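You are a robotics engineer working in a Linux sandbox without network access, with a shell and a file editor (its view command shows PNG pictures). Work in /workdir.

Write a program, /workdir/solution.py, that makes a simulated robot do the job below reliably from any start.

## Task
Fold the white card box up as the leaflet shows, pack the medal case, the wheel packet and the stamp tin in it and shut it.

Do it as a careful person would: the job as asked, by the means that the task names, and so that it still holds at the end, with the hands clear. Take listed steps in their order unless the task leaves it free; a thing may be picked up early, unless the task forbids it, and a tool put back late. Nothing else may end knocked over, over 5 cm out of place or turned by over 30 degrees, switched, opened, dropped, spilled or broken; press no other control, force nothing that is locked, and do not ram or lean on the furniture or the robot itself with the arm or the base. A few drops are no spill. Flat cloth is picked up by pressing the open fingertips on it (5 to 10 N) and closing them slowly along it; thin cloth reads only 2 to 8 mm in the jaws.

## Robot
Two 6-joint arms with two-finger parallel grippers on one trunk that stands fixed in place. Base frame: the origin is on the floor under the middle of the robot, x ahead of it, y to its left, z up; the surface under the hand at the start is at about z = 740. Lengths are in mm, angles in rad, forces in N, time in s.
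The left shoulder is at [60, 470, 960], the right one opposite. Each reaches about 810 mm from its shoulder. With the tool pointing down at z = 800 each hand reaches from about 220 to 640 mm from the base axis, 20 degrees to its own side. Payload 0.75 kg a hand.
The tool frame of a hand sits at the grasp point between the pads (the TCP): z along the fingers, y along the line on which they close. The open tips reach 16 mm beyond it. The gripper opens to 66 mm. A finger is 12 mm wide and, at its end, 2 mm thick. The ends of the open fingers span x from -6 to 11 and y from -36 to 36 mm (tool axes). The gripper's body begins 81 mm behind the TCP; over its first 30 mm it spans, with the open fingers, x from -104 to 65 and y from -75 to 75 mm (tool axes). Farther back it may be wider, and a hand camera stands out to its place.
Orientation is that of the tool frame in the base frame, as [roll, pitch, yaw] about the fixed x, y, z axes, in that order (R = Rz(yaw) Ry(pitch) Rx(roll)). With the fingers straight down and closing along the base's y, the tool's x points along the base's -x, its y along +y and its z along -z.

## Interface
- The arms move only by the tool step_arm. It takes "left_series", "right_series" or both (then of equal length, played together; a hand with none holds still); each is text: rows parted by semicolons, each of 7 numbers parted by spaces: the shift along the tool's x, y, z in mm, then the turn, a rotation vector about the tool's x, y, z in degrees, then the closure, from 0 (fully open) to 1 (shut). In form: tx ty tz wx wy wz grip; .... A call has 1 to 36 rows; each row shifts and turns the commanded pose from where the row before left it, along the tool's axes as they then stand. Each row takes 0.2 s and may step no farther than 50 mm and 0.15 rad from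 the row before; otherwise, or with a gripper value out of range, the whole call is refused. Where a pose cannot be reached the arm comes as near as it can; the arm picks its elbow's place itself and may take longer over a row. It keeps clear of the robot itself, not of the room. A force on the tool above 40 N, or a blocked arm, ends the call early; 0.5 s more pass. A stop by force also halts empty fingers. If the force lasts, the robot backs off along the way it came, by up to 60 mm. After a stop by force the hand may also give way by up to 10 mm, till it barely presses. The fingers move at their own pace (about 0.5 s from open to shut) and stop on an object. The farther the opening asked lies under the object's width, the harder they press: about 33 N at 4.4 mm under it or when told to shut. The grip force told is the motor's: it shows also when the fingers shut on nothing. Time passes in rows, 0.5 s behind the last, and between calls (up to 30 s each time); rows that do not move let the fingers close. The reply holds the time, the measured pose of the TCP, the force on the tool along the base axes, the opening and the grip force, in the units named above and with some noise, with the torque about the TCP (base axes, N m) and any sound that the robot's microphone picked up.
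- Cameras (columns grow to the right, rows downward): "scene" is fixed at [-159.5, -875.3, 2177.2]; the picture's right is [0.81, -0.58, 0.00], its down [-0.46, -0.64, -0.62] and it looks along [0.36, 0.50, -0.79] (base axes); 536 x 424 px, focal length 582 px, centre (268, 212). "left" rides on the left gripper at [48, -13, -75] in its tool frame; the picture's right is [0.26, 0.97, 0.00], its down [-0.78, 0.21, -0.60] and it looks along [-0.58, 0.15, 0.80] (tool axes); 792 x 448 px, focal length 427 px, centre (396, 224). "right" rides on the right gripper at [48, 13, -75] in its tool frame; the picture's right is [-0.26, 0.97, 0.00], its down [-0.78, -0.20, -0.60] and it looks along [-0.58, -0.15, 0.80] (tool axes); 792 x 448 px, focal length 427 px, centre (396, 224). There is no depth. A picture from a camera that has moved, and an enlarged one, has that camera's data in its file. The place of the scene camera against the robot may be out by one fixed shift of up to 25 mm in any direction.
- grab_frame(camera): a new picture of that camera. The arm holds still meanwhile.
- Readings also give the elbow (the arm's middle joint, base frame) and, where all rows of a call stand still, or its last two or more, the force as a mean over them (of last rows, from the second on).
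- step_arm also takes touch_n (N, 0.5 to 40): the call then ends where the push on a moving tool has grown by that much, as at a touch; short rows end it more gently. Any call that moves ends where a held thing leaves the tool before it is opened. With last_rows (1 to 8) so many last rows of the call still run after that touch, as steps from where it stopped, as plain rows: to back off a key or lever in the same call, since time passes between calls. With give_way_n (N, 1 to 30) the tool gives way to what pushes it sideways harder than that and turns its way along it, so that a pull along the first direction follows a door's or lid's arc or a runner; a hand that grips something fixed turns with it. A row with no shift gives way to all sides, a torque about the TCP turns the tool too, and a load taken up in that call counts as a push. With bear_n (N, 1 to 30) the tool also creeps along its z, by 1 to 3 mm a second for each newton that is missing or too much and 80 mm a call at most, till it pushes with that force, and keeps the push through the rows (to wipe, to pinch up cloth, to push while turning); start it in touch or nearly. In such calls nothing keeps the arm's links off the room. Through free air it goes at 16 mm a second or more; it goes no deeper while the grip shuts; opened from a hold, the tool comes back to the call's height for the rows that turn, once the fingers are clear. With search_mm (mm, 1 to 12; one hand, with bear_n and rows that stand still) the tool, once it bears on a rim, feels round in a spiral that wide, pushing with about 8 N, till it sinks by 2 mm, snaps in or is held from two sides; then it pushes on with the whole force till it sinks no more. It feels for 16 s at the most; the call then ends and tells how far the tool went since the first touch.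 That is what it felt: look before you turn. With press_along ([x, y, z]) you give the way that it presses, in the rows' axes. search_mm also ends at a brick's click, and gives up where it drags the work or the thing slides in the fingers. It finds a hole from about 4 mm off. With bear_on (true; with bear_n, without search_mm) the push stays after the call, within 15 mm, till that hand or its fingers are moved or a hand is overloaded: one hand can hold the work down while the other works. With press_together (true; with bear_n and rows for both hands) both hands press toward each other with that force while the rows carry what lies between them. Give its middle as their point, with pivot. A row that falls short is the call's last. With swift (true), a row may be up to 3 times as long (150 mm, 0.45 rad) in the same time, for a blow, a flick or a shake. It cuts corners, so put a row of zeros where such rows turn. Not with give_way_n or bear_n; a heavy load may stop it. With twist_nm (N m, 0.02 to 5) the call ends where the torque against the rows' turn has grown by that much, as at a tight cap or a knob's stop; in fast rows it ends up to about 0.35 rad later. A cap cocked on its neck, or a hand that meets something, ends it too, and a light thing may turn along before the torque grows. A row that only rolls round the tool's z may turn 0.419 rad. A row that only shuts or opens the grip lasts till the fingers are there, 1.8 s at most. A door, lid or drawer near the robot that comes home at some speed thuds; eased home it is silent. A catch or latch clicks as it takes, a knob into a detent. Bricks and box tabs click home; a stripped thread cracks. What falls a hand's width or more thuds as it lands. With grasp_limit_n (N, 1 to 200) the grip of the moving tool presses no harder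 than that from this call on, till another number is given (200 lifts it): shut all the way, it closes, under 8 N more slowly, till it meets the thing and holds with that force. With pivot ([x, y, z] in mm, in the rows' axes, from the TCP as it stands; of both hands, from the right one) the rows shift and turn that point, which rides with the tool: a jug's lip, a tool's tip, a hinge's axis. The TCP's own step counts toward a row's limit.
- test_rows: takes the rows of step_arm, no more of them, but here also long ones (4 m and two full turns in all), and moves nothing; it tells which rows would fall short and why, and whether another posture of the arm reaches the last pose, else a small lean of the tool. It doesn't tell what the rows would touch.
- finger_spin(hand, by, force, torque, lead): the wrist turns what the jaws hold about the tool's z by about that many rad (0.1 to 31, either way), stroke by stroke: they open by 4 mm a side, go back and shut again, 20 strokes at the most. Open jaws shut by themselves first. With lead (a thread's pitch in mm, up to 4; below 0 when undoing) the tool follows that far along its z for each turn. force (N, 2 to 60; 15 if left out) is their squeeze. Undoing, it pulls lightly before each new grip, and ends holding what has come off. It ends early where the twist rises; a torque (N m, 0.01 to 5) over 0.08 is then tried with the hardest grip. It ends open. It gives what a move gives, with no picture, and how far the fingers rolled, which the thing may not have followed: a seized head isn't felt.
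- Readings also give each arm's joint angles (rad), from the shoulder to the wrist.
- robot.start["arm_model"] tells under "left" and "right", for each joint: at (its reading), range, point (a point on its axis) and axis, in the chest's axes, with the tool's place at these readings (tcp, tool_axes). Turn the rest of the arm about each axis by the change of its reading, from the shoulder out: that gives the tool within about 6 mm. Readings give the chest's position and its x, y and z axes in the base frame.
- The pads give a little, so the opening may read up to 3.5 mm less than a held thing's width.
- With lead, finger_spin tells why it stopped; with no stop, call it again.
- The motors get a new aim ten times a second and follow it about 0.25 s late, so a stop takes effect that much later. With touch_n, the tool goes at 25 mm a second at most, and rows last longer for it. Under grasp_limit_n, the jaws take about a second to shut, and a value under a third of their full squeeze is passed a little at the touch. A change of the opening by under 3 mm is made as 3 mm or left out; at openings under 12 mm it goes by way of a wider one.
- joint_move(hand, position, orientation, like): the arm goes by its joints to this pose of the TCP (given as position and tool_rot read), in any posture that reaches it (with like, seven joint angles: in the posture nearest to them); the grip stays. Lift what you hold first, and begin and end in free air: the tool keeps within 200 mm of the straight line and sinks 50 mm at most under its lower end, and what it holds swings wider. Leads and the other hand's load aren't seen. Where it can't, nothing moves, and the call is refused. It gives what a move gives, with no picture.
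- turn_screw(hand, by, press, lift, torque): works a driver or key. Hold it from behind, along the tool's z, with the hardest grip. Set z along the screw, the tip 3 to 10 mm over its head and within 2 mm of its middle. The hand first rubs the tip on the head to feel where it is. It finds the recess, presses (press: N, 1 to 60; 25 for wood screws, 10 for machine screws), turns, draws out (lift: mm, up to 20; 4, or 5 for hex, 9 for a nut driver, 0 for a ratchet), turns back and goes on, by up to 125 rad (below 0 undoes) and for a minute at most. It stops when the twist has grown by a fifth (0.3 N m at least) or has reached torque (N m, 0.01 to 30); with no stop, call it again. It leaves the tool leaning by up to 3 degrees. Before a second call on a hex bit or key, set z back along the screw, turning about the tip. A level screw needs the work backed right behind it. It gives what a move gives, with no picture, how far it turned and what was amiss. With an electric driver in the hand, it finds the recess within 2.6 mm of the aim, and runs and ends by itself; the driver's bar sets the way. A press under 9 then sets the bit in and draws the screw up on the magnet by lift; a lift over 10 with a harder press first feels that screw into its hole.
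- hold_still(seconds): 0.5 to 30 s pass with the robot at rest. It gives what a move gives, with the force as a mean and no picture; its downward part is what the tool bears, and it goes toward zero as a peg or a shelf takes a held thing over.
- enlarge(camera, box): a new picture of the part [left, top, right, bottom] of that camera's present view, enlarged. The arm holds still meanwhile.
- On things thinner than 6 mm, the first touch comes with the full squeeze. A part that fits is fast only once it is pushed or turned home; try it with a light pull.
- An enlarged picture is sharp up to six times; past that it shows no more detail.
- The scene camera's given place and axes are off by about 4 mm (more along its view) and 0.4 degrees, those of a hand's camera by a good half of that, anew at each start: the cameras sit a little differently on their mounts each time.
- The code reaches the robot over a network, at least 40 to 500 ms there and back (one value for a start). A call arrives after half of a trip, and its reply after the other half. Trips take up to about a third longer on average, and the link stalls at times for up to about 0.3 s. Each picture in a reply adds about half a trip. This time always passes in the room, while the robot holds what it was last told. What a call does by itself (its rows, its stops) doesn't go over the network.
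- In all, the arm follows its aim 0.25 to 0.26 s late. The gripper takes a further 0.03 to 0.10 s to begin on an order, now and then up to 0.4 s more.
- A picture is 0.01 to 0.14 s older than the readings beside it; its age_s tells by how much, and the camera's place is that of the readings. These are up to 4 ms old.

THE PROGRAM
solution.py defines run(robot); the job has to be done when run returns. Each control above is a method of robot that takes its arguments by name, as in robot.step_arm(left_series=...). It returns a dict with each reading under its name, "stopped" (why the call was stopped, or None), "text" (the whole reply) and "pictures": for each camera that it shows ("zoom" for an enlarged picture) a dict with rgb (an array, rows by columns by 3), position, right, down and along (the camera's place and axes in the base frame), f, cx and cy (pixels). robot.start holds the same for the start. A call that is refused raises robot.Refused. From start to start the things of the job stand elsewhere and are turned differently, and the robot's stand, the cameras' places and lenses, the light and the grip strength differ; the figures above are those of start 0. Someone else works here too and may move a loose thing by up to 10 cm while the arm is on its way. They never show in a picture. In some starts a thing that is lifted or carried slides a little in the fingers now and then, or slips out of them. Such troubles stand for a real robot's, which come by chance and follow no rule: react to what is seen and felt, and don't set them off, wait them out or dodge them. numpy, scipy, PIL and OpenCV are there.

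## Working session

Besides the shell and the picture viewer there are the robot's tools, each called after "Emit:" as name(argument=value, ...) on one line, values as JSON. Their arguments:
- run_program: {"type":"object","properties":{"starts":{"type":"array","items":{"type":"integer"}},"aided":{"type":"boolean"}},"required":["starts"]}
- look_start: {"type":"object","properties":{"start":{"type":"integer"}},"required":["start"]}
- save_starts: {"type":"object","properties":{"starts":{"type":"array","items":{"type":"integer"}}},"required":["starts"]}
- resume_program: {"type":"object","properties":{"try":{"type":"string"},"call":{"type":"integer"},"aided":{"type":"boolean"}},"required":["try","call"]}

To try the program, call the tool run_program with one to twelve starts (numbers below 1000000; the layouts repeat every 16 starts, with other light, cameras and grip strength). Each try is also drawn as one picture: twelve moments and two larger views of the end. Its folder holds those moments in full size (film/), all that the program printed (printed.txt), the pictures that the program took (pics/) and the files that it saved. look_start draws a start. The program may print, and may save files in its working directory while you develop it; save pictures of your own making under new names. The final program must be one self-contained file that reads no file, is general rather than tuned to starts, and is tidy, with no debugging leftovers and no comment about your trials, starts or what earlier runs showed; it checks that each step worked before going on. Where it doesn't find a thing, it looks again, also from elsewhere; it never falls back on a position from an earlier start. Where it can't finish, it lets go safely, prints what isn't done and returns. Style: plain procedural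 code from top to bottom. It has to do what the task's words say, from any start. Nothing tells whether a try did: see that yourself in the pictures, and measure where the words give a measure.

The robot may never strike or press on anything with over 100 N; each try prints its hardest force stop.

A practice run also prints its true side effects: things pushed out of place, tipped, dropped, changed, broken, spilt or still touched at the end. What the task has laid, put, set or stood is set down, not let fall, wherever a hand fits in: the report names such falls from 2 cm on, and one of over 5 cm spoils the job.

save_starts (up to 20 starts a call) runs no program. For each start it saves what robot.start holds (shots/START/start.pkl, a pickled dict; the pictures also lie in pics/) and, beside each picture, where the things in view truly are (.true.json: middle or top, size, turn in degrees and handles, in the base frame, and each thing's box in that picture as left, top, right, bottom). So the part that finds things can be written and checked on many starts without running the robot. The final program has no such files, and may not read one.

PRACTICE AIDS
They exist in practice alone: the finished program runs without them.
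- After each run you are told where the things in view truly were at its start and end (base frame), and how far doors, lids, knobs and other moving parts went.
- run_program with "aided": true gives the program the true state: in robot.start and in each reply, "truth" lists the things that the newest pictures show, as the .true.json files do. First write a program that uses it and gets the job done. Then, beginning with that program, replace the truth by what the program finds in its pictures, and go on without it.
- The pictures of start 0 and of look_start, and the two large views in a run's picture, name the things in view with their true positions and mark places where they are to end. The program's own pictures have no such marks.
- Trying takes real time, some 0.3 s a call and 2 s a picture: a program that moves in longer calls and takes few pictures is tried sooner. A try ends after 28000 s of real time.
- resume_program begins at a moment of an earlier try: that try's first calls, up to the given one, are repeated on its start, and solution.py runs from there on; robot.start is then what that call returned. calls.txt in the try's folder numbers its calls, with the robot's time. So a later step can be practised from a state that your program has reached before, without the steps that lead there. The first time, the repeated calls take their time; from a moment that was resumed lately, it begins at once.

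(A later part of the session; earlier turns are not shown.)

```bash
cd /workdir; cat src/g_look.py src/d_shape.py
```

```text
# ---------------------------------------------------------------- looking


def camera_pose(hand, target, distance, heading, tilt, roll=0.0):
    """Pose that aims the hand's camera at target; the fingers lean by tilt toward heading (rad)."""
    R = rot_z(heading) @ rot_y(-tilt) @ rot_z(roll) @ axes(-UP, Y)
    s = SIDE[hand]
    return target - R @ (distance * vec(-0.58, 0.15 * s, 0.80) + vec(48, -13 * s, -75)), R, 66.0, NO_PUSH


def aim_camera(hand, target, distance, heading):
    """Bring the hand's camera to look down at target, as nearly toward heading as it can."""
    options = [(6 * abs(turn) + 10 * abs(tilt + 0.05) + 0.04 * farther, (distance + farther, heading + turn, tilt))
               for turn in np.arange(-1.5, 1.6, 0.25) for tilt in (-0.35, -0.2, -0.05, 0.1, 0.25)
               for farther in (0, 50, 100)]
    shapes = [card_shape({})]
    option = choose(hand, options, lambda each: [(raised(camera_pose(hand, target, *each), height), shapes)
                                                 for height in (0, -35)], body_now(other_hand(hand)))[1]
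    if option is None:
        park(hand)
    else:
        travel(hand, camera_pose(hand, target, *option))


def view_of(hand, target, distance):
    """A picture of target by a hand's camera, from the side of that hand's shoulder."""
    way = target - shoulder(hand)
    aim_camera(hand, target, distance, np.arctan2(way[1], way[0]))
    wait(0.5)
    return take_view(hand)


def zoomed_scene(scene, centre, radius):
    """An enlarged scene picture of the space round centre."""
    uv = project(view_camera(scene), centre + radius * np.array([level(a) for a in range(0, 360, 30)]))
    low, high = np.maximum(uv.min(0), 0), np.minimum(uv.max(0), scene['rgb'].shape[1::-1])
    return take_view('scene', [int(v) for v in (*low, *high)])


def calibration_pose(hand, taken, rng):
    """A pose that shows the blank from a posture as unlike those already taken as may be."""
    R, origin = box_frame(state['box'])
    options = []
    for tries in range(6000):
        target = origin + R @ vec(rng.uniform(-40, 40), rng.uniform(-60, 200), 0)
        pose = camera_pose(hand, target, rng.uniform(260, 400 + tries / 30), rng.uniform(-np.pi, np.pi),
                           rng.uniform(0, 0.8), rng.uniform(-np.pi, np.pi))
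        (x, y, z), q = pose[0], inverse(hand, *pose[:2])
        if q is not None and q[4] > 0.35 and abs(q[3]) < 1.2 and abs(q[5]) < 2.3 and z > 880 and 270 < x < 470 \
                and SIDE[hand] * y > -150 and (pose[1] @ vec(-0.58, 0, 0.8))[2] < -0.72 + tries / 40000:
            unlike = min((np.linalg.norm((q - other) * [2, 2, 2, 1.5, 1.5, 0.7]) for other in taken), default=z)
            options.append((unlike, pose))
            if len(options) == 25:
                break
    if not options:
        raise Trouble('the %s hand cannot see the blank' % hand)
    return max(options, key=lambda each: each[0])[1]


def find_blank():
    """Find the flat blank in the scene picture, with the arms in other places if they hide it."""
    best = (0.0,)
    for x, y in ((330, 450), (250, 680), (300, 220)):
        for hand in HANDS:
            travel(hand, (vec(x, y * SIDE[hand], 1010), axes(-UP, Y), 66.0, NO_PUSH))
        scene = take_view('scene')
        box, score = search_blank(scene)
        best = max(best, (score, box, scene), key=lambda each: each[0])
        if score > 0.55:
            break
    if best[0] < 0.25:
        raise Trouble('the blank is not to be seen')
    state['box'] = best[1]
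    R, origin = box_frame(state['box'])
    return best[2], zoomed_scene(best[2], origin + R @ vec(0, 68, 0), 280)


def calibrate():
    """Find the errors of the cameras and of the joint readings from views of the flat blank; gives these views."""
    views, rng = list(find_blank()), np.random.default_rng(0)
    ties = [tie for tie in [match_flat(views[1], state['box'], 0.008)] if tie]
    for hand in HANDS:
        park(other_hand(hand))
        taken, matched = [], 0
        while matched < 7 and len(taken) < 12:
            travel(hand, calibration_pose(hand, taken, rng))
            taken.append(state['aim'][hand])
            wait(0.5)
            views.append(take_view(hand))
            tie = match_flat(views[-1], state['box'], 0.16 if matched < 2 else 0.06)
            if tie and adjust(ties + [tie]):
                ties.append(tie)
                matched += 1
                state['aim'] = {each: joints_now(each) for each in HANDS}
        if matched < 4:
            raise Trouble('the %s camera does not make out the blank' % hand)
    return views


def seek_good(name, views=()):
    """Find a good in these views, or else by looking where it last lay and then all over the table."""
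    last = state['goods'].get(name)
    targets = ([] if last is None else [last[:3]]) + [vec(x, y, TABLE) for x in (470, 340, 600)
                                                      for y in (-400, 400, -150, 150)]
    best = max((find_good(view, name) for view in views), key=lambda each: each[1], default=(None, 0.0))
    if best[0] is not None:
        targets.insert(0, best[0][:3])
    while targets and best[1] < 0.8:
        target = targets.pop(0)
        hand = 'left' if target[1] > 0 else 'right'
        park(other_hand(hand))
        place, quality = find_good(view_of(hand, target, 360), name)
        if quality > best[1] + 0.02:
            best = place, quality
            targets.insert(0, place[:3])
    if best[1] < 0.45:
        raise Trouble('the %s is not to be seen' % name)
    state['goods'][name] = best[0]


def survey():
    """Calibrate, and find the blank, the leaflet, the goods and the free table."""
    views = calibrate()
    for hand in HANDS[::-1]:
        views += [view_of(hand, vec(x, y * SIDE[hand], TABLE), 450) for x, y in ((600, 110), (500, 450))]
    state['sight'] = {hand: past_fingers([view for view in views if view['name'] == hand]) for hand in HANDS}
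    state['leaflet'] = find_leaflet(views)
    for name in GOODS:
        seek_good(name, views[-4:] + views[:1])
    state['table'] = find_table(views)
    state['way'], state['wheel side'] = np.sign([np.cos(state['box'][2]), state['goods']['wheel packet'][1]])
    state['lid hand'], state['front hand'] = HANDS[::int(state['way'])]


def look(hands=None, again=2):
    """Measure anew where the box is and how it is folded, each camera taking in as much as fits from its own end."""
    R, origin = box_frame(state['box'])
    corners = np.vstack([PANELS[name][3] @ Q[:, :2].T + t for name, (Q, t) in panel_frames(state['folds']).items()])
    hands = hands or (state['lid hand'], state['front hand'])
    for hand in hands:
        way, askew = (1, 0.35) if hand == state['front hand'] else (-1, 0.1)
        near = corners[way * corners[:, 1] < np.min(way * corners[:, 1]) + 410]
        spread = near @ vec(0, 0.84 * way, 0.54)
        aim_camera(hand, origin + R @ ((near[spread.argmin()] + near[spread.argmax()]) * [0, 0.5, 0.5]),
                   max(380, 0.95 * np.ptp(spread) + 90), state['box'][2] + way * np.pi / 2 - askew * SIDE[hand])
    if state['adrift'] and not state['holder']:
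        anchor()
    wait(0.5)
    state['views'] = [take_view(hand) for hand in hands]
    fit_box(state['views'])
    if again and np.linalg.norm(state['box'][:2] - origin[:2]) > 35:
        look(hands, again - 1)


# ---------------------------------------------------------------- seeing how the box is folded
# A shape is the box's x, y and yaw (degrees), the angles of FOLDS ('top' stands for top and inner together), and the
# shift along x and y by which the two hands' cameras disagree.

FOLDS = {'tilt': (0, 30), 'back': (-6, 92), 'lid': (0, 100), 'front': (0, 92), 'top': (0, 182), 'side+': (0, 90),
         'side-': (0, 90), 'wing+': (0, 100), 'wing-': (0, 100), 'flap': (-10, 100),
         **{name: (-6, 102) for name in NAMES if 'ear' in name}}
LOCKED = {'front': 90, 'top': 180, 'side+': 89.5, 'side-': 89.5, 'front ear+': 90, 'front ear-': 90}


def past_fingers(views):
    """The part of a hand camera's picture that its own open fingers leave free."""
    free = cv2.morphologyEx((sum(view['clear'] for view in views) > 1).astype('f4'), cv2.MORPH_OPEN, np.ones((15, 15)))
    return cv2.erode(free, np.ones((9, 9)))


def free_sight(view):
    """The part of a hand camera's picture that neither the arms nor the goods take up."""
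    camera, sight = view_camera(view), state['sight'][view['name']].copy()
    body = body_now(other_hand(view['name']))
    depths = (body[:, :3] - camera[0]) @ camera[1][:, 2]
    for (u, v), radius, depth in zip(project(camera, body[:, :3]), body[:, 3] + 4, depths):
        if depth > 80:
            cv2.circle(sight, (int(u), int(v)), int(camera[2] * radius / depth), 0, -1)
    goods = cv2.morphologyEx(sum(coloured(view, *each) for each in COLOURS.values()), cv2.MORPH_OPEN, np.ones((5, 5)))
    return sight * (cv2.dilate(cv2.morphologyEx(goods, cv2.MORPH_CLOSE, np.ones((21, 21))), np.ones((7, 7))) == 0)


def directed(size, typical, double_angle):
    """Three images from which the strength of lines in any one direction can be worked out."""
    strength = size ** 2 / (size ** 2 + typical ** 2)
    return np.dstack([0.7 * strength - 0.25, strength * np.cos(double_angle), strength * np.sin(double_angle)])


def steps_and_ridges(view):
    """Where a picture has steps in shade, and where it has the thin brown lines that cut card shows."""
    shade = np.log(view['rgb'][..., ::2] + 15)
    du, dv = (cv2.Sobel(shade, -1, 1 - k, k) / 8 for k in (0, 1))
    slope = np.hypot(du, dv).max(2)
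    step = np.maximum(0, slope - cv2.GaussianBlur(slope, (0, 0), 3))
    thin = cv2.morphologyEx(shade[..., 1], cv2.MORPH_BLACKHAT, cv2.getStructuringElement(cv2.MORPH_ELLIPSE, (9, 9)))
    uu, uv, vv = (-cv2.Sobel(cv2.GaussianBlur(thin, (0, 0), 1.3), -1, 2 - k, k) / 4 for k in (0, 1, 2))
    ridge = np.clip(uu + vv, 0, np.hypot(uu - vv, 2 * uv))
    return (directed(step, 0.02, np.arctan2((2 * du * dv).sum(2), (du * du - dv * dv).sum(2))),
            directed(ridge, 0.02, np.arctan2(2 * uv, uu - vv)))


def read_clues(view):
    """A view's camera, its lines, and at half size what speaks for card that is lit directly, or only by the table."""
    rgb, sight = view['rgb'], free_sight(view)
    ratio, seen = (rgb[..., 2] + 5) / (rgb[..., 0] + 5), view['clear'] * sight > 0
    wooden = seen & (coloured(view, 32, 12, 0.35) > 0)
    wood, shine = np.median(np.append(ratio[wooden], 0.45)), np.median(np.append(rgb[wooden, 0], 150))
    white = (ratio - wood) / max(np.percentile(np.append(ratio[seen], 0.9), 94) - wood, 0.25)
    lit, dim = (np.interp(white, (*marks, 0.5, 0.75), (-1, 0, 0, 1)) for marks in ((0.15, 0.4), (0.05, 0.2)))
    dim = np.maximum(dim, np.interp(rgb[..., 0] / shine, (0.7, 0.9), (0, -1)))
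    return (view_camera(view), [(each * sight[..., None]).astype('f4') for each in steps_and_ridges(view)],
            [(each * sight * (rgb.max(2) > 45))[::2, ::2].astype('f4') for each in (lit, dim)])


def unfold(shape):
    """The box's place and its folds for a shape."""
    folds = dict(zip(FOLDS, shape[3:]))
    folds['inner'] = 0.85 * max(0, folds['top'] - 70)
    folds['top'] -= folds['inner']
    return vec(*shape[:2], wrap(np.radians(shape[2]))), folds


def edge_match(camera, lines, Q, t, angles):
    """The length (pixels) of the panels' edges in sight that a picture bears out, less some for those it does not."""
    eyes = np.einsum('pi,pij->pj', camera[0] - t, Q)
    toward = eyes[EDGE_PANEL] - EDGE_PLACE
    toward /= np.linalg.norm(toward, axis=1)[:, None]
    face, facing = np.sign(toward[:, 2]), EDGE_CUT * np.clip(2 * (toward * EDGE_NORMAL).sum(1) - 0.2, 0, 1)
    step = np.where(EDGE_CUT, 1 - 0.7 * facing, (face < 0) * np.clip(angles[EDGE_CREASE] / 60, 0, 1))
    weight = np.r_[step * np.minimum(1, 6 * np.abs(toward[:, 2])), 1.5 * facing]
    used = np.flatnonzero(weight > 0.05)
    k, ridge, weight = used % len(face), used >= len(face), weight[used]
    frames, local = Q[EDGE_PANEL[k]], EDGE_PLACE[k] + np.outer(face[k] * ~ridge, CARD / 2 * UP)
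    points = np.einsum('nij,nj->ni', frames, local) + t[EDGE_PANEL[k]]
    ends = (points[None] - t[:, None]) @ Q
    p, n = np.nonzero(ends[..., 2] * np.sign(eyes[:, 2:]) < -1)
    crossing = ends[p, n] + (eyes[p] - ends[p, n]) * (ends[p, n, 2] / (ends[p, n, 2] - eyes[p, 2]))[:, None]
    weight[n[PANEL_MAP[tuple(np.clip(crossing[:, :2] + 330, 0, 659).astype(int).T)] == p]] = 0
    uv = project(camera, points)
    u, v = (project(camera, points + frames[..., 0] * EDGE_NORMAL[k, 1:2] - frames[..., 1] * EDGE_NORMAL[k, :1]) - uv).T
    strength, a, b = np.where(ridge, *(sample(each, uv[None])[0].T for each in lines[::-1]))
    length = np.hypot(u, v) + 1e-9
    return 2 * weight @ ((strength + (a * (v * v - u * u) - 2 * b * u * v) / length ** 2) * np.minimum(length, 1.2))


def shape_match(shape, clues):
    """How well pictures bear a shape out, by its edges and by the area that it covers."""
    box, folds = unfold(shape)
    R, origin = box_frame(box)
    Q, t = (np.array(each) for each in zip(*panel_frames(folds).values()))
    Q, t, total = R @ Q, t @ R.T + origin, 0.0
    corners = [panel[3] @ Q[k, :, :2].T + t[k] for k, panel in enumerate(PANELS.values())]
    for side, ((place, *optics), lines, card) in zip((1, -1), clues):
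        camera = (place + side * vec(*shape[-2:], 0), *optics)
        lit, dim = np.zeros((2, *card[0].shape), 'u1')
        for each, normal in zip(corners, Q[:, :, 2]):
            fill(lit if normal[2] * np.sign((camera[0] - each[0]) @ normal) > 0.4 else dim, project(camera, each) / 2)
        total += 0.15 * (card[0][lit > dim].sum() + card[1][dim > 0].sum())
        total += edge_match(camera, lines, Q, t, vec(0, *map(folds.get, NAMES[1:])))
    return total - 20 * max(0, TABLE - 2 - min(each[:, 2].min() for each in corners))


def shape_limits(count):
    """The expected shape, and the least and the most that it may turn out to be from so many views."""
    folds = {**state['folds'], 'top': state['folds']['top'] + state['folds']['inner']}
    known = {**(LOCKED if state['locked'] else {}), **({} if folds['tilt'] else {'tilt': 0})}
    place, (moved, shifted) = vec(*state['box'][:2], np.degrees(state['box'][2])), ((0.5, 9), (np.inf, 3))[count - 1]
    low, high = np.array([(value - moved, value + moved) for value in place]
                         + [(known.get(name, a), known.get(name, b)) for name, (a, b) in FOLDS.items()]
                         + [(-shifted, shifted)] * 2).T
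    return np.clip([*place, *(folds[name] * (folds[name] > 9 or name == 'lid') for name in FOLDS), 0, 0], low, high), low, high


def fit_box(views):
    """Set the box's place and folds to what these views show, staying with what was expected where they show nothing."""
    expected, low, high = shape_limits(len(views))
    sharp = [read_clues(view) for view in views]
    clues = [(camera, [1.5 * cv2.GaussianBlur(each, (0, 0), 1.5) for each in lines], card) for camera, lines, card in sharp]
    way = dict(zip(['x', 'y', 'yaw', *FOLDS, 'dx', 'dy'], np.eye(len(expected))))
    placing = np.array([way['x'], way['y'], 0.4 * way['yaw'], way['dx'], way['dy']])
    folding = np.array([0.4 * way['tilt'], 0.4 * (way['tilt'] + way['lid']), 0.4 * way['back'], 0.4 * way['lid'],
                        way['back'] - 1.3 * way['lid'], way['back'] - way['lid'], 0.4 * way['lid'] - 1.6 * way['flap'],
                        way['front'] - 2 * way['top'], *list(way.values())[6:-2]])
    both = np.vstack([placing, folding[~folding[:, low == high].any(1)]])
    firmness = 15 * (1 + 3 * way['back'] - way['x'] - way['y'] - way['yaw'])

    def score(shape):
        inside = np.clip(shape, low, high)
        return shape_match(inside, clues) - firmness @ np.log1p(np.abs(shape - expected) / 4) - 9 * np.abs(shape - inside).sum()

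    def scan(shape, name, step):
        k = way[name].argmax()
        return [shape + (angle - shape[k]) * way[name] for angle in (shape[k], expected[k], *np.arange(low[k], high[k], step))]

    def refold(shape):
        for name in FOLDS:
            shape = max(scan(shape, name, 4), key=score)
        return climb(score, shape, both, (4, 2))

    def settle(shape):
        for first, second in (('back', 'lid'), ('front', 'top')):
            near = sorted([b for a in scan(shape, first, 11)[2:] for b in scan(a, second, 15)[2:]], key=score)[-3:]
            pair = np.array([way[first], way[second], way[first] - 1.5 * way[second]])
            shape = max([shape] + [climb(score, each, pair, (5, 2.5)) for each in near], key=score)
        return refold(shape)

    def moved(step, turns):
        grid = [expected + vec(step * x, step * y, turn) @ placing[:3] for x in range(-6, 7) for y in range(-7, 8)
                for turn in turns]
        return climb(score, max(grid, key=score), placing, (12, 6, 3, 1.5))

    best = settle(max(refold(expected), refold(moved(5, [0])), key=score))
    if np.abs(best - expected)[:2].max() > 7 or np.abs(best - expected).max() > 18:
        best = max(best, settle(moved(22, range(-75, 76, 25))), key=score)
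        for hop in (10 * way['y'], -10 * way['y'], 7 * way['x'], -7 * way['x']):
            best = max(best, settle(best + hop), key=score)
    clues = sharp
    state['box'], state['folds'] = unfold(np.clip(climb(score, best, both, (1, 0.5)), low, high))
```

```bash
cd /workdir/tool; for s in 17 19 23 26 28 30 31 40; do echo "== $s"; W=900 ./br.sh 082 $s | grep -E "Trying|TRUE|!stop|!t" | sed -E 's/^(#[0-9]+) [a-z_ ]+ t=[0-9]+/\1/; s/!t=[0-9]+ heard: click[, click]*//' | grep -E "Trying|TRUE|!stop|!t" | cut -c1-260; done
```

```text
== 17
#2 > x=523 y=23 yaw=6 > x=421 y=-34 yaw=11 [c4 from inf] !stop t=430 row 4 (left hand): F 40 N Trying to lift the lid off the table: row 4 (left hand): F 40 N > [c6] > l=31
#4 [c6] > T=16 l=16 w+=0 > T=0 l=20 s+=80 w+=4 TRUE w+:0
#6 > w-=6 fl=0 x=414 yaw=12 TRUE s+:82 w-:1 [c7 from 36] > s+=77 w-=3 fl=4 fe+=93
#9 > l=19 w+=0 y=-15 yaw=-0 TRUE l:24 [c8 from 25] > be-=96
#14 [c7] !stop t=1574 row 4 (right hand): the held thing left the tool !stop t=1577 row 3 (right hand): the held thing left the tool > l=26 f=90 t=86 s+=90 s-=90 fe+=90 fe-=90 i=94 x=400 y=-80
#25 > b=89 l=93 w-=62 fl=70 y=-21 TRUE fl:85 be+:89 w-:90end t=2514 real 2864
== 19
#5 [c7] > T=13 l=13 TRUE s+:82 > T=0 l=18 s-=81 w-=4 be+=-4
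#14 [c7] !stop t=1642 row 4 (right hand): the held thing left the tool !stop t=1646 row 3 (right hand): the held thing left the tool > l=24 f=51 t=76 w-=3 be-=92 i=31 x=404 y=-62 TRUE fe+:87 [c6] !stop t=1773 row 4 (right hand): the held thing left the tool !s
#16 > w-=0 x=408 y=-16 [c5 from 14] > w-=56 TRUE w-:63
#17 [c1] > l=12 fl=62 TRUE w-:63
#18 [c3] > l=5 w+=87 TRUE w-:63 [c3] > w+=92 TRUE w-:63
#19 [c2] > w-=100 TRUE w-:93
#20 > x=385 y=53 yaw=-12 TRUE w-:93 [c11 from inf] > b=37 l=14 w-=88 fl=50 TRUE w-:93
#25 > b=88 l=95 w+=58 w-=61 fl=69 x=408 y=-54 TRUE fl:85 be-:89 be+:89 w-:93end t=2753 real 3230
== 23
#7 > w-=5 y=52 yaw=168 TRUE s-:82 w-:0 [c6 from 17] > l=23 s-=76 w-=0 fe-=93
#14 [c7] !stop t=1214 row 3 (left hand): the held thing left the tool > f=90 t=86 s+=90 s-=90 fe+=90 fe-=90 i=94 x=394
#19 [c4] > w-=80 TRUE w-:84 [c3] > w-=87 y=48
#20 > y=12 yaw=-156 TRUE w-:91 [c15 from inf] > b=36 l=13 w-=90 fl=54 x=426
#25 > b=88 l=94 w+=60 w-=68 fl=68 x=418 y=16 TRUE fl:85 be+:90 be-:90 w-:90end t=2076 real 2482
== 26
#4 [c8] > T=16 l=16 w+=0 be+=3 > T=0 l=19 s+=80 be+=-0 TRUE b:-4
#5 > s+=77 w+=10 be+=-4 x=366 y=20 yaw=13 TRUE s+:82 w+:1 [c6 from inf] > T=13 l=12 be+=0 TRUE l:17 w+:1 s+:82 box [-1. -3. -0.] > T=0 l=17 s-=82 w+=5 w-=4
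#6 > s+=80 w-=0 fl=-10 be+=-4 x=378 yaw=-12 TRUE fl:0 w+:1 [c8 from 20] > w+=2 fl=0 fe+=92 y=24
#9 > x=378 y=-15 [c8 from 29] > b=3 l=17 be-=96 TRUE l:21 b:-1
#11 (wheel packet off [-4. 0. 0.]) (wheel packet off [-3. 0. 0.]) > x=387 y=54 yaw=0 [c4 from 33] > l=22 s-=82 fl=-10 TRUE fl:1
#14 > l=21 x=362 y=-18 yaw=0 [c8 from inf] !stop t=1452 row 3 (right hand): the held thing left the tool > l=24 f=90 t=86 s+=90 s-=90 fe-=90 i=94 x=367
#15 [c5] > b=3 w+=60 fl=2 TRUE l:27 b:-1
#18 [c5] > b=0 l=5 w+=84 fl=59 [c3] > w+=94 TRUE fl:62
#19 [c3] > w-=100 TRUE w-:94
#20 > fl=53 be+=92 x=361 y=55 TRUE fl:58 w-:94 [c8 from inf] > b=35 l=13 w-=94 fl=49 y=58
#25 > b=88 l=94 w+=68 w-=62 fl=69 y=-28 TRUE fl:85 be-:90 be+:90 w+:95end t=2334 real 2756
== 28
#4 [c7] > T=16 l=17 > T=0 l=20 s+=80 TRUE b:-4
#5 > x=384 y=-154 yaw=0 TRUE b:-4 [c7 from inf] > T=15 l=15 s-=4 > T=0 l=19 s-=82
#14 [c9] !stop t=1410 row 3 (right hand): the held thing left the tool > l=22 f=90 t=86 s+=90 s-=90 fe+=90 fe-=90 i=94 x=384
#25 > b=89 l=94 w-=66 fl=70 x=356 y=46 TRUE fl:85 be-:90 be+:90end t=2302 real 2733
== 30
#14 [c7] !stop t=1368 row 3 (right hand): the held thing left the tool > l=25 f=90 t=86 s+=90 s-=90 fe+=90 fe-=90 i=94 x=391
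#25 > b=87 l=96 w+=66 w-=62 fl=68 y=-17 TRUE fl:85 be-:90 be+:90 w-:92end t=2315 real 2754
== 31
#2 > x=429 y=-55 yaw=15 [c4 from 44] !stop t=262 row 4 (left hand): F 40 N Trying to lift the lid off the table: row 4 (left hand): F 40 N > [c6] > l=32 w-=3
#25 > b=87 l=95 w-=62 fl=69 y=-22 TRUE fl:85 be-:90 be+:90end t=2295 real 2637
== 40
#4 [c6] > T=16 l=16 TRUE box [-1. -3. 0.] > T=0 l=21 s+=76 TRUE s+:82
#5 [c7] > T=15 l=15 s+=82 > T=0 l=19 s+=78 s-=81 be+=-3 TRUE s+:82
#6 > l=16 x=432 y=-16 TRUE l:21 s+:82 b:-4 [c8 from 32] > l=22 fe+=95
#14 [c7] !stop t=1231 row 2 (right hand): the held thing left the tool > f=90 t=86 s+=90 s-=90 w+=4 w-=0 fe+=90 fe-=90 i=94 x=390
#17 [c1] > l=12 fl=57 TRUE fl:61
#18 [c3] > l=5 w+=84 TRUE fl:61 [c3] > w+=94 w-=61 y=-14 TRUE fl:61
#19 [c3] > w-=92 TRUE fl:61
#25 > b=89 l=94 w+=68 w-=68 fl=70 x=378 y=10 TRUE fl:85 be-:90 be+:90 w+:94end t=2069 real 2469
```

```bash
cd /workdir/tool; python3 - <<'E'
from ed import *
sub('''    while targets and best[1] < 0.8:
        target = targets.pop(0)
''','''    enough = 0.8
    while targets and best[1] < enough:
        target, enough = targets.pop(0), max(0.6, enough - 0.05)
''')
sub('''                return move_good(name, np.append(spots[k], 0))
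        raise Trouble('there is no room for the %s' % name)
''','''                return move_good(name, np.append(spots[k], 0))
''')
sub('''    clear_way(work_places()[0])
    insist('lift the lid off the table', crease_lid, lambda: folds('lid') > 24, 8)
    shift_box(work_places()[0])
''','''    goal = work_places()[0]
    clear_way(goal)
    insist('lift the lid off the table', crease_lid, lambda: folds('lid') > 24, 8)
    insist('draw the blank near', lambda k: shift_box(goal), lambda: np.abs(rim(goal) - rim(state['box'])).max() < 25,
           1, False, None)
''')
fn('''def pack_box():
    set_down = []

    def make_ready(attempt):
        for name in GOODS:
            draw_out(name)
        arrange(plan_packing)

    def pack(name):
        move_good(name, slot(name))
        set_down.append(name)

    insist('set the box within reach', make_ready, lambda: plan_packing()[0] < EASY + 6, 3, False, None)
    for name in GOODS:
        insist('pack the ' + name, lambda k: pack(name), lambda: name in set_down and packed(name), 5, False, None)
        if not packed(name):
            raise Failure('could not pack the ' + name)
''')
fn('''def is_shut():
    """Whether the newest views show the lid down between the walls, and none of the goods."""
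    return state['folds']['back'] + state['folds']['lid'] > 175 \\
        and all(find_good(view, name)[1] < 0.45 for view in state['views'] for name in GOODS)
''',after='pack_box')
sub("insist('shut the lid', shut_lid, lambda: state['folds']['back'] + state['folds']['lid'] > 175, 1)","insist('shut the lid', shut_lid, is_shut, 3)")
E
cat ../src/d_room.py | sed -n 1,62p; grep -n "def adjust" -A42 ../src/c_vision.py | cut -d- -f2- | tail -22
```

```text
# ---------------------------------------------------------------- seeing the goods, the leaflet and the bare table

COLOURS = {'wheel packet': (0, 14, 0.55), 'stamp tin': (118, 50, 0.28), 'medal case': (232, 36, 0.22)}


def coloured(view, hue, tolerance, saturation):
    """Pixels within tolerance (degrees) of a hue that have at least this saturation."""
    h, s, v = cv2.split(cv2.cvtColor(view['rgb'] / 255, cv2.COLOR_RGB2HSV))
    return ((np.abs((h - hue + 180) % 360 - 180) < tolerance) & (s > saturation) & (s * v > 0.03)).astype('u1')


def symmetry(name):
    """How often a good looks the same in one full turn."""
    return 4 if GOODS[name][0] == GOODS[name][1] else 2


def good_corners(name, place):
    """The corners of a good; its place is the middle of its underside and its yaw."""
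    corners = np.array([[x, y, z] for z in (0, 1) for x in (-0.5, 0.5) for y in (-0.5, 0.5)])
    return place[:3] + corners * GOODS[name] @ rot_z(place[3]).T


def fill(mask, uv):
    cv2.fillPoly(mask, [np.round(np.clip(uv, -9e3, 9e3) * 16).astype('i4')], 1, shift=4)
    return mask


def climb(score, x, ways, sizes):
    """Step from x along the ways, by ever smaller steps, for as long as the score grows."""
    best = score(x)
    for size in sizes:
        before = -np.inf
        while best > before:
            before = best
            for step in np.vstack([ways, -ways]) * size:
                value = score(x + step)
                if value > best:
                    best, x = value, x + step
    return x


def find_good(view, name, floor=TABLE):
    """The place of a good that lies at the height floor, and how well (0 to 1) the picture bears that out."""
    camera, size, grid = view_camera(view), GOODS[name], table_grid(4.0)
    grid[..., 2] = floor + size[2] / 2
    sight, bright = state['sight'].get(view['name'], view['clear']) > 0, view['rgb'].max(2)
    dark = bright < 0.3 * np.percentile(bright, 85)
    found = cv2.morphologyEx(coloured(view, *COLOURS[name]), cv2.MORPH_OPEN, np.ones((2, 2)))
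    found &= sight | (view['name'] == 'scene')
    plan = cv2.morphologyEx(sample(found, project(camera, grid)), cv2.MORPH_CLOSE, np.ones((5, 5)))
    count, labels, stats, _ = cv2.connectedComponentsWithStats(plan)
    misfit = np.abs(np.log(stats[1:, 4] * 16 / (1.4 * size[0] * size[1])))
    if count < 2 or misfit.min() > 1.5:
        return None, 0.0
    middle = grid[labels == 1 + misfit.argmin()].mean(0)
    around = project(camera, middle + (size[0] / 2 + 25) * np.array([level(a) for a in range(0, 360, 30)]))
    pixels = cv2.findNonZero(found * fill(np.zeros_like(found), around))
    blob = fill(np.zeros_like(found), cv2.convexHull(pixels)[:, 0])
    votes = np.where(blob, 1, -view['clear'] * ~dark).astype('f4')

161:def adjust(ties):
    """Solve for the blank's place and the errors of all cameras and joints; False if the ties disagree."""
    scale = np.r_[50, 50, 0.2, SCENE_SPREAD, ERROR_SPREAD, ERROR_SPREAD]

    def unpack(x):
        x = x * scale
        return state['box'] + x[:3], {'scene': x[3:9], 'left': x[9:24], 'right': x[24:]}

    def misfits(x):
        box, errors = unpack(x)
        R, origin = box_frame(box)
        return [((project(view_camera(t, errors[t['name']]), t['points'] @ R.T + origin) - t['uv'])
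                 * t['normals']).sum(1) for t in ties]

    x = np.r_[0, 0, 0, state['errors']['scene'], state['errors']['left'], state['errors']['right']] / scale
    fit = least_squares(lambda x: np.concatenate([m * np.sqrt(40 / len(m)) for m in misfits(x)] + [x]), x,
                        loss='soft_l1')
    agree = max(np.sqrt(np.mean(m ** 2)) for m in misfits(fit.x)) < 2.0 and np.abs(fit.x).max() < 6
    if agree:
        state['box'], state['errors'] = unpack(fit.x)
    return agree
```

```bash
cd /workdir/tool; python3 - <<'E'
from ed import *
sub('''def calibrate():
''','''def calibrate(again=2):
''')
sub('''        if matched < 4:
''','''        if matched < 6 and again:
            return calibrate(again - 1)
        if matched < 4:
''')
sub('''    def put_aside(name):
        draw_out(name)
''','''    def put_aside(name, attempt):
        if attempt:
            seek_good(name)
        draw_out(name)
''')
sub("lambda attempt: put_aside(name),","lambda k: put_aside(name, k),")
sub('''    def pack(name):
''','''    def pack(name, attempt):
        if attempt:
            seek_good(name)
''')
sub("lambda k: pack(name), ","lambda k: pack(name, k), ")
s=open('dbg.py').read()
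s=s.replace("def calibrate():\n    v=_calibrate()","def calibrate(*a):\n    v=_calibrate(*a); print('calibrated with %d views'%len(v))")
open('dbg.py','w').write(s)
E
grep -n "views\|find_good\|seek_good" dry.py | cut -c1-200; ./dr.sh 0 7 | cut -c1-700; ./mk.py
```

```text
44:        views=[G['take_view']('scene')]; F.first=False
45:        state['leaflet']=G['find_leaflet'](views); gr=G['table_grid'](4.)[::5,::5].reshape(-1,3)-[0,0,3]; state['table']=gr[(gr[:,0]>330)&(gr[:,0]<700)&(abs(gr[:,1]-state["box"][1])<600)]
50:    G['seek_good']=lambda *a,**k:None; G['find_good']=lambda *a,**k:(None,0)
=== layout 0#1**#2 [c3] x=442 y=-83 yaw=19#3 x=410 y=-50 yaw=0#4 [c6]#5 [c7]#6 yaw=12 [c6 from 20]#7 [c7]#8 x=385 y=20 yaw=-12 [c8 from 18]#9 [c12]#13 y=-85 yaw=0 [c6 from inf]#14 [c7]#15 [c5]#16 x=410 y=-15 [c5 from 14]#17 [c1]#18 [c3]#19 [c3]#20 x=385 y=55 yaw=-12 [c13 from inf]#21 x=410 y=-15 yaw=0 [c7 from 24]#22*#23*#24* #25 end real 27calls 426 pics 66
=== layout 7#1*#2 [c9] x=415 yaw=-165#3 x=410 y=50 yaw=-180#4 [c7]#5 [c6]#6 [c6]#7 yaw=168 [c6 from 29]#8 x=435 [c8 from 23]#9** x=385 y=-20 yaw=-168 [c8 from 20]#13 y=85 yaw=-180 [c6 from inf]#14 [c7]#15 x=410 y=15 [c5 from 14]#16 [c6]#17 [c1]#18 [c3]#19 [c3]#20 x=385 y=-55 yaw=-168 [c13 from inf]#22*#23*#24* #25 end real 30calls 442 pics 69
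```

```bash
cd /workdir/tool; sed -n 1,30p vis.py | cut -c1-220
```

```text
from lib import *
import pickle
np.set_printoptions(precision=2,suppress=True,linewidth=200)
def unslim(v):
    raw=cv2.imdecode(v['png'],1); rgb=cv2.GaussianBlur(raw.astype('f4'),(0,0),.8)
    bright=cv2.morphologyEx(rgb.max(2),cv2.MORPH_CLOSE,np.ones((9,9)))
    return {**v,'raw':raw,'rgb':rgb,'clear':cv2.erode((bright>0.42*np.percentile(bright,85)).astype('f4'),np.ones((3,3)))}
def out(im,name='s'): cv2.imwrite('/workdir/pics/%s.png'%name,np.clip(im,0,255).astype('u1')[...,::-1])
```

```bash
cd /workdir/tool; cat > t1.py <<'E'
from vis import *
import glob
for d in sorted(glob.glob('/workdir/runs/08[12]_start*')):
    try: state.update(pickle.load(open(d+'/state_25.pkl','rb')))
    except: continue
    row=[]
    for f in sorted(glob.glob(d+'/look_*'))[-2:]:
        L=pickle.load(open(f,'rb')); vs=[unslim(v) for v in L['views']]
        row.append([round(max(float(find_good(v,n)[1]) for v in vs),2) for n in GOODS])
    print(d[-11:],row)
E
./py t1.py
```

```text
082_start17 [[0.95, 0.94, 0.88], [0.0, 0.0, 0.46]]
082_start19 [[0.94, 0.96, 0.88], [0.0, 0.0, 0.45]]
082_start23 [[0.97, 0.94, 0.86], [0.0, 0.0, 0.45]]
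082_start26 [[0.95, 0.96, 0.86], [0.0, 0.0, 0.56]]
082_start28 [[0.95, 0.94, 0.87], [0.0, 0.0, 0.53]]
082_start30 [[0.95, 0.96, 0.84], [0.0, 0.0, 0.0]]
082_start31 [[0.92, 0.93, 0.86], [0.0, 0.0, 0.49]]
082_start40 [[0.95, 0.94, 0.91], [0.0, 0.0, 0.61]]
```

```bash
cd /workdir/tool; sed -n 62,80p ../src/d_room.py; cat > t1.py <<'E'
from vis import *
import glob
ims=[]
for s,k in (('40',-1),('26',-1),('28',-1),('28',-2)):
    d='/workdir/runs/082_start'+s
    state.update(pickle.load(open(d+'/state_25.pkl','rb')))
    L=pickle.load(open(sorted(glob.glob(d+'/look_*'))[k],'rb')); vs=[unslim(v) for v in L['views']]
    (p,q),v=max(((find_good(v,'medal case'),v) for v in vs),key=lambda e:e[0][1])
    im=v['raw'].copy(); uv=project(view_camera(v),good_corners('medal case',p)); m=fill(np.zeros(im.shape[:2],'u1'),cv2.convexHull(uv.astype('f4'))[:,0])*coloured(v,*COLOURS['medal case'])
    hsv=cv2.cvtColor(v['rgb']/255,cv2.COLOR_RGB2HSV)[m>0]; print(s,q,np.percentile(hsv,[10,50,90],axis=0).T.round(2).tolist())
    cv2.polylines(im,[cv2.convexHull(uv.astype('i4'))],True,(255,0,0)); ims.append(cv2.resize(im,None,fx=.6,fy=.6))
out(np.vstack([np.hstack(ims[:2]),np.hstack(ims[2:])]))
E
./py t1.py
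```

```text
    def outline(place):
        uv = project(camera, good_corners(name, place)).astype('f4')
        return fill(np.zeros_like(found), cv2.convexHull(uv)[:, 0])

    def score(place):
        return votes[outline(place).view(bool)].sum()

    place = max((vec(*middle[:2], floor, yaw) for yaw in np.radians(np.arange(0, 180, 10))), key=score)
    for sizes in ((8, 4), (8, 4, 2), (4, 2, 1, 0.5)):
        along, across, _ = rot_z(place[3]).T
        ways = [[*along, 0], [*across, 0]] + [[*(0.01 * size[0] * end * across), 0.02] for end in (-1, 0, 1)]
        place = climb(score, place, np.array(ways), sizes)
    return place, (outline(place) & (blob | (dark & sight))).sum() / (outline(place) | blob).sum()


def table_map(views, images):
    """The mean of images, one for each view, over the table; 0 where no view shows it."""
    grid, total, weight = table_grid(4.0), 0.0, 1e-6
40 0.6100789004835836 [[219.9, 220.76, 221.62], [0.25, 0.34, 0.45], [0.5, 0.54, 0.58]]
26 0.5643086816720257 [[222.18, 224.07, 226.01], [0.24, 0.31, 0.4], [0.49, 0.52, 0.56]]
28 0.5344585091420534 [[222.8, 225.69, 228.28], [0.24, 0.3, 0.38], [0.43, 0.46, 0.49]]
28 0.8731408573928259 [[225.04, 226.93, 236.28], [0.33, 0.63, 0.71], [0.2, 0.27, 0.3]]
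```

View /workdir/pics/s.png

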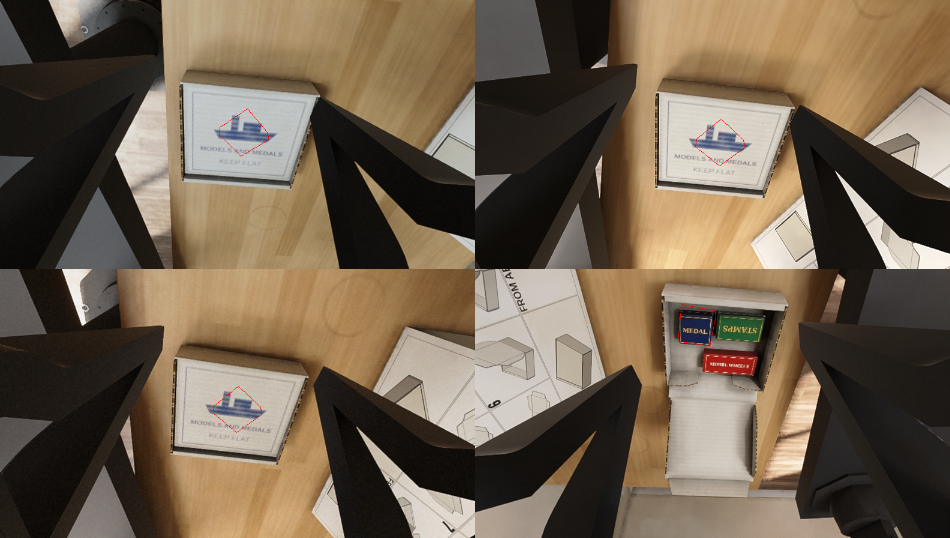

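```bash
cd /workdir/tool; python3 - <<'E'
from ed import *
fn('''def is_shut():
    """Whether the newest views show the lid down and the goods hidden; its print is as blue as the medal case."""
    return state['folds']['back'] + state['folds']['lid'] > 175 \\
        and all(find_good(view, name)[1] < 0.6 for view in state['views'] for name in ('wheel packet', 'stamp tin'))
''')
E
./mk.py
```

```text
(no output)
```

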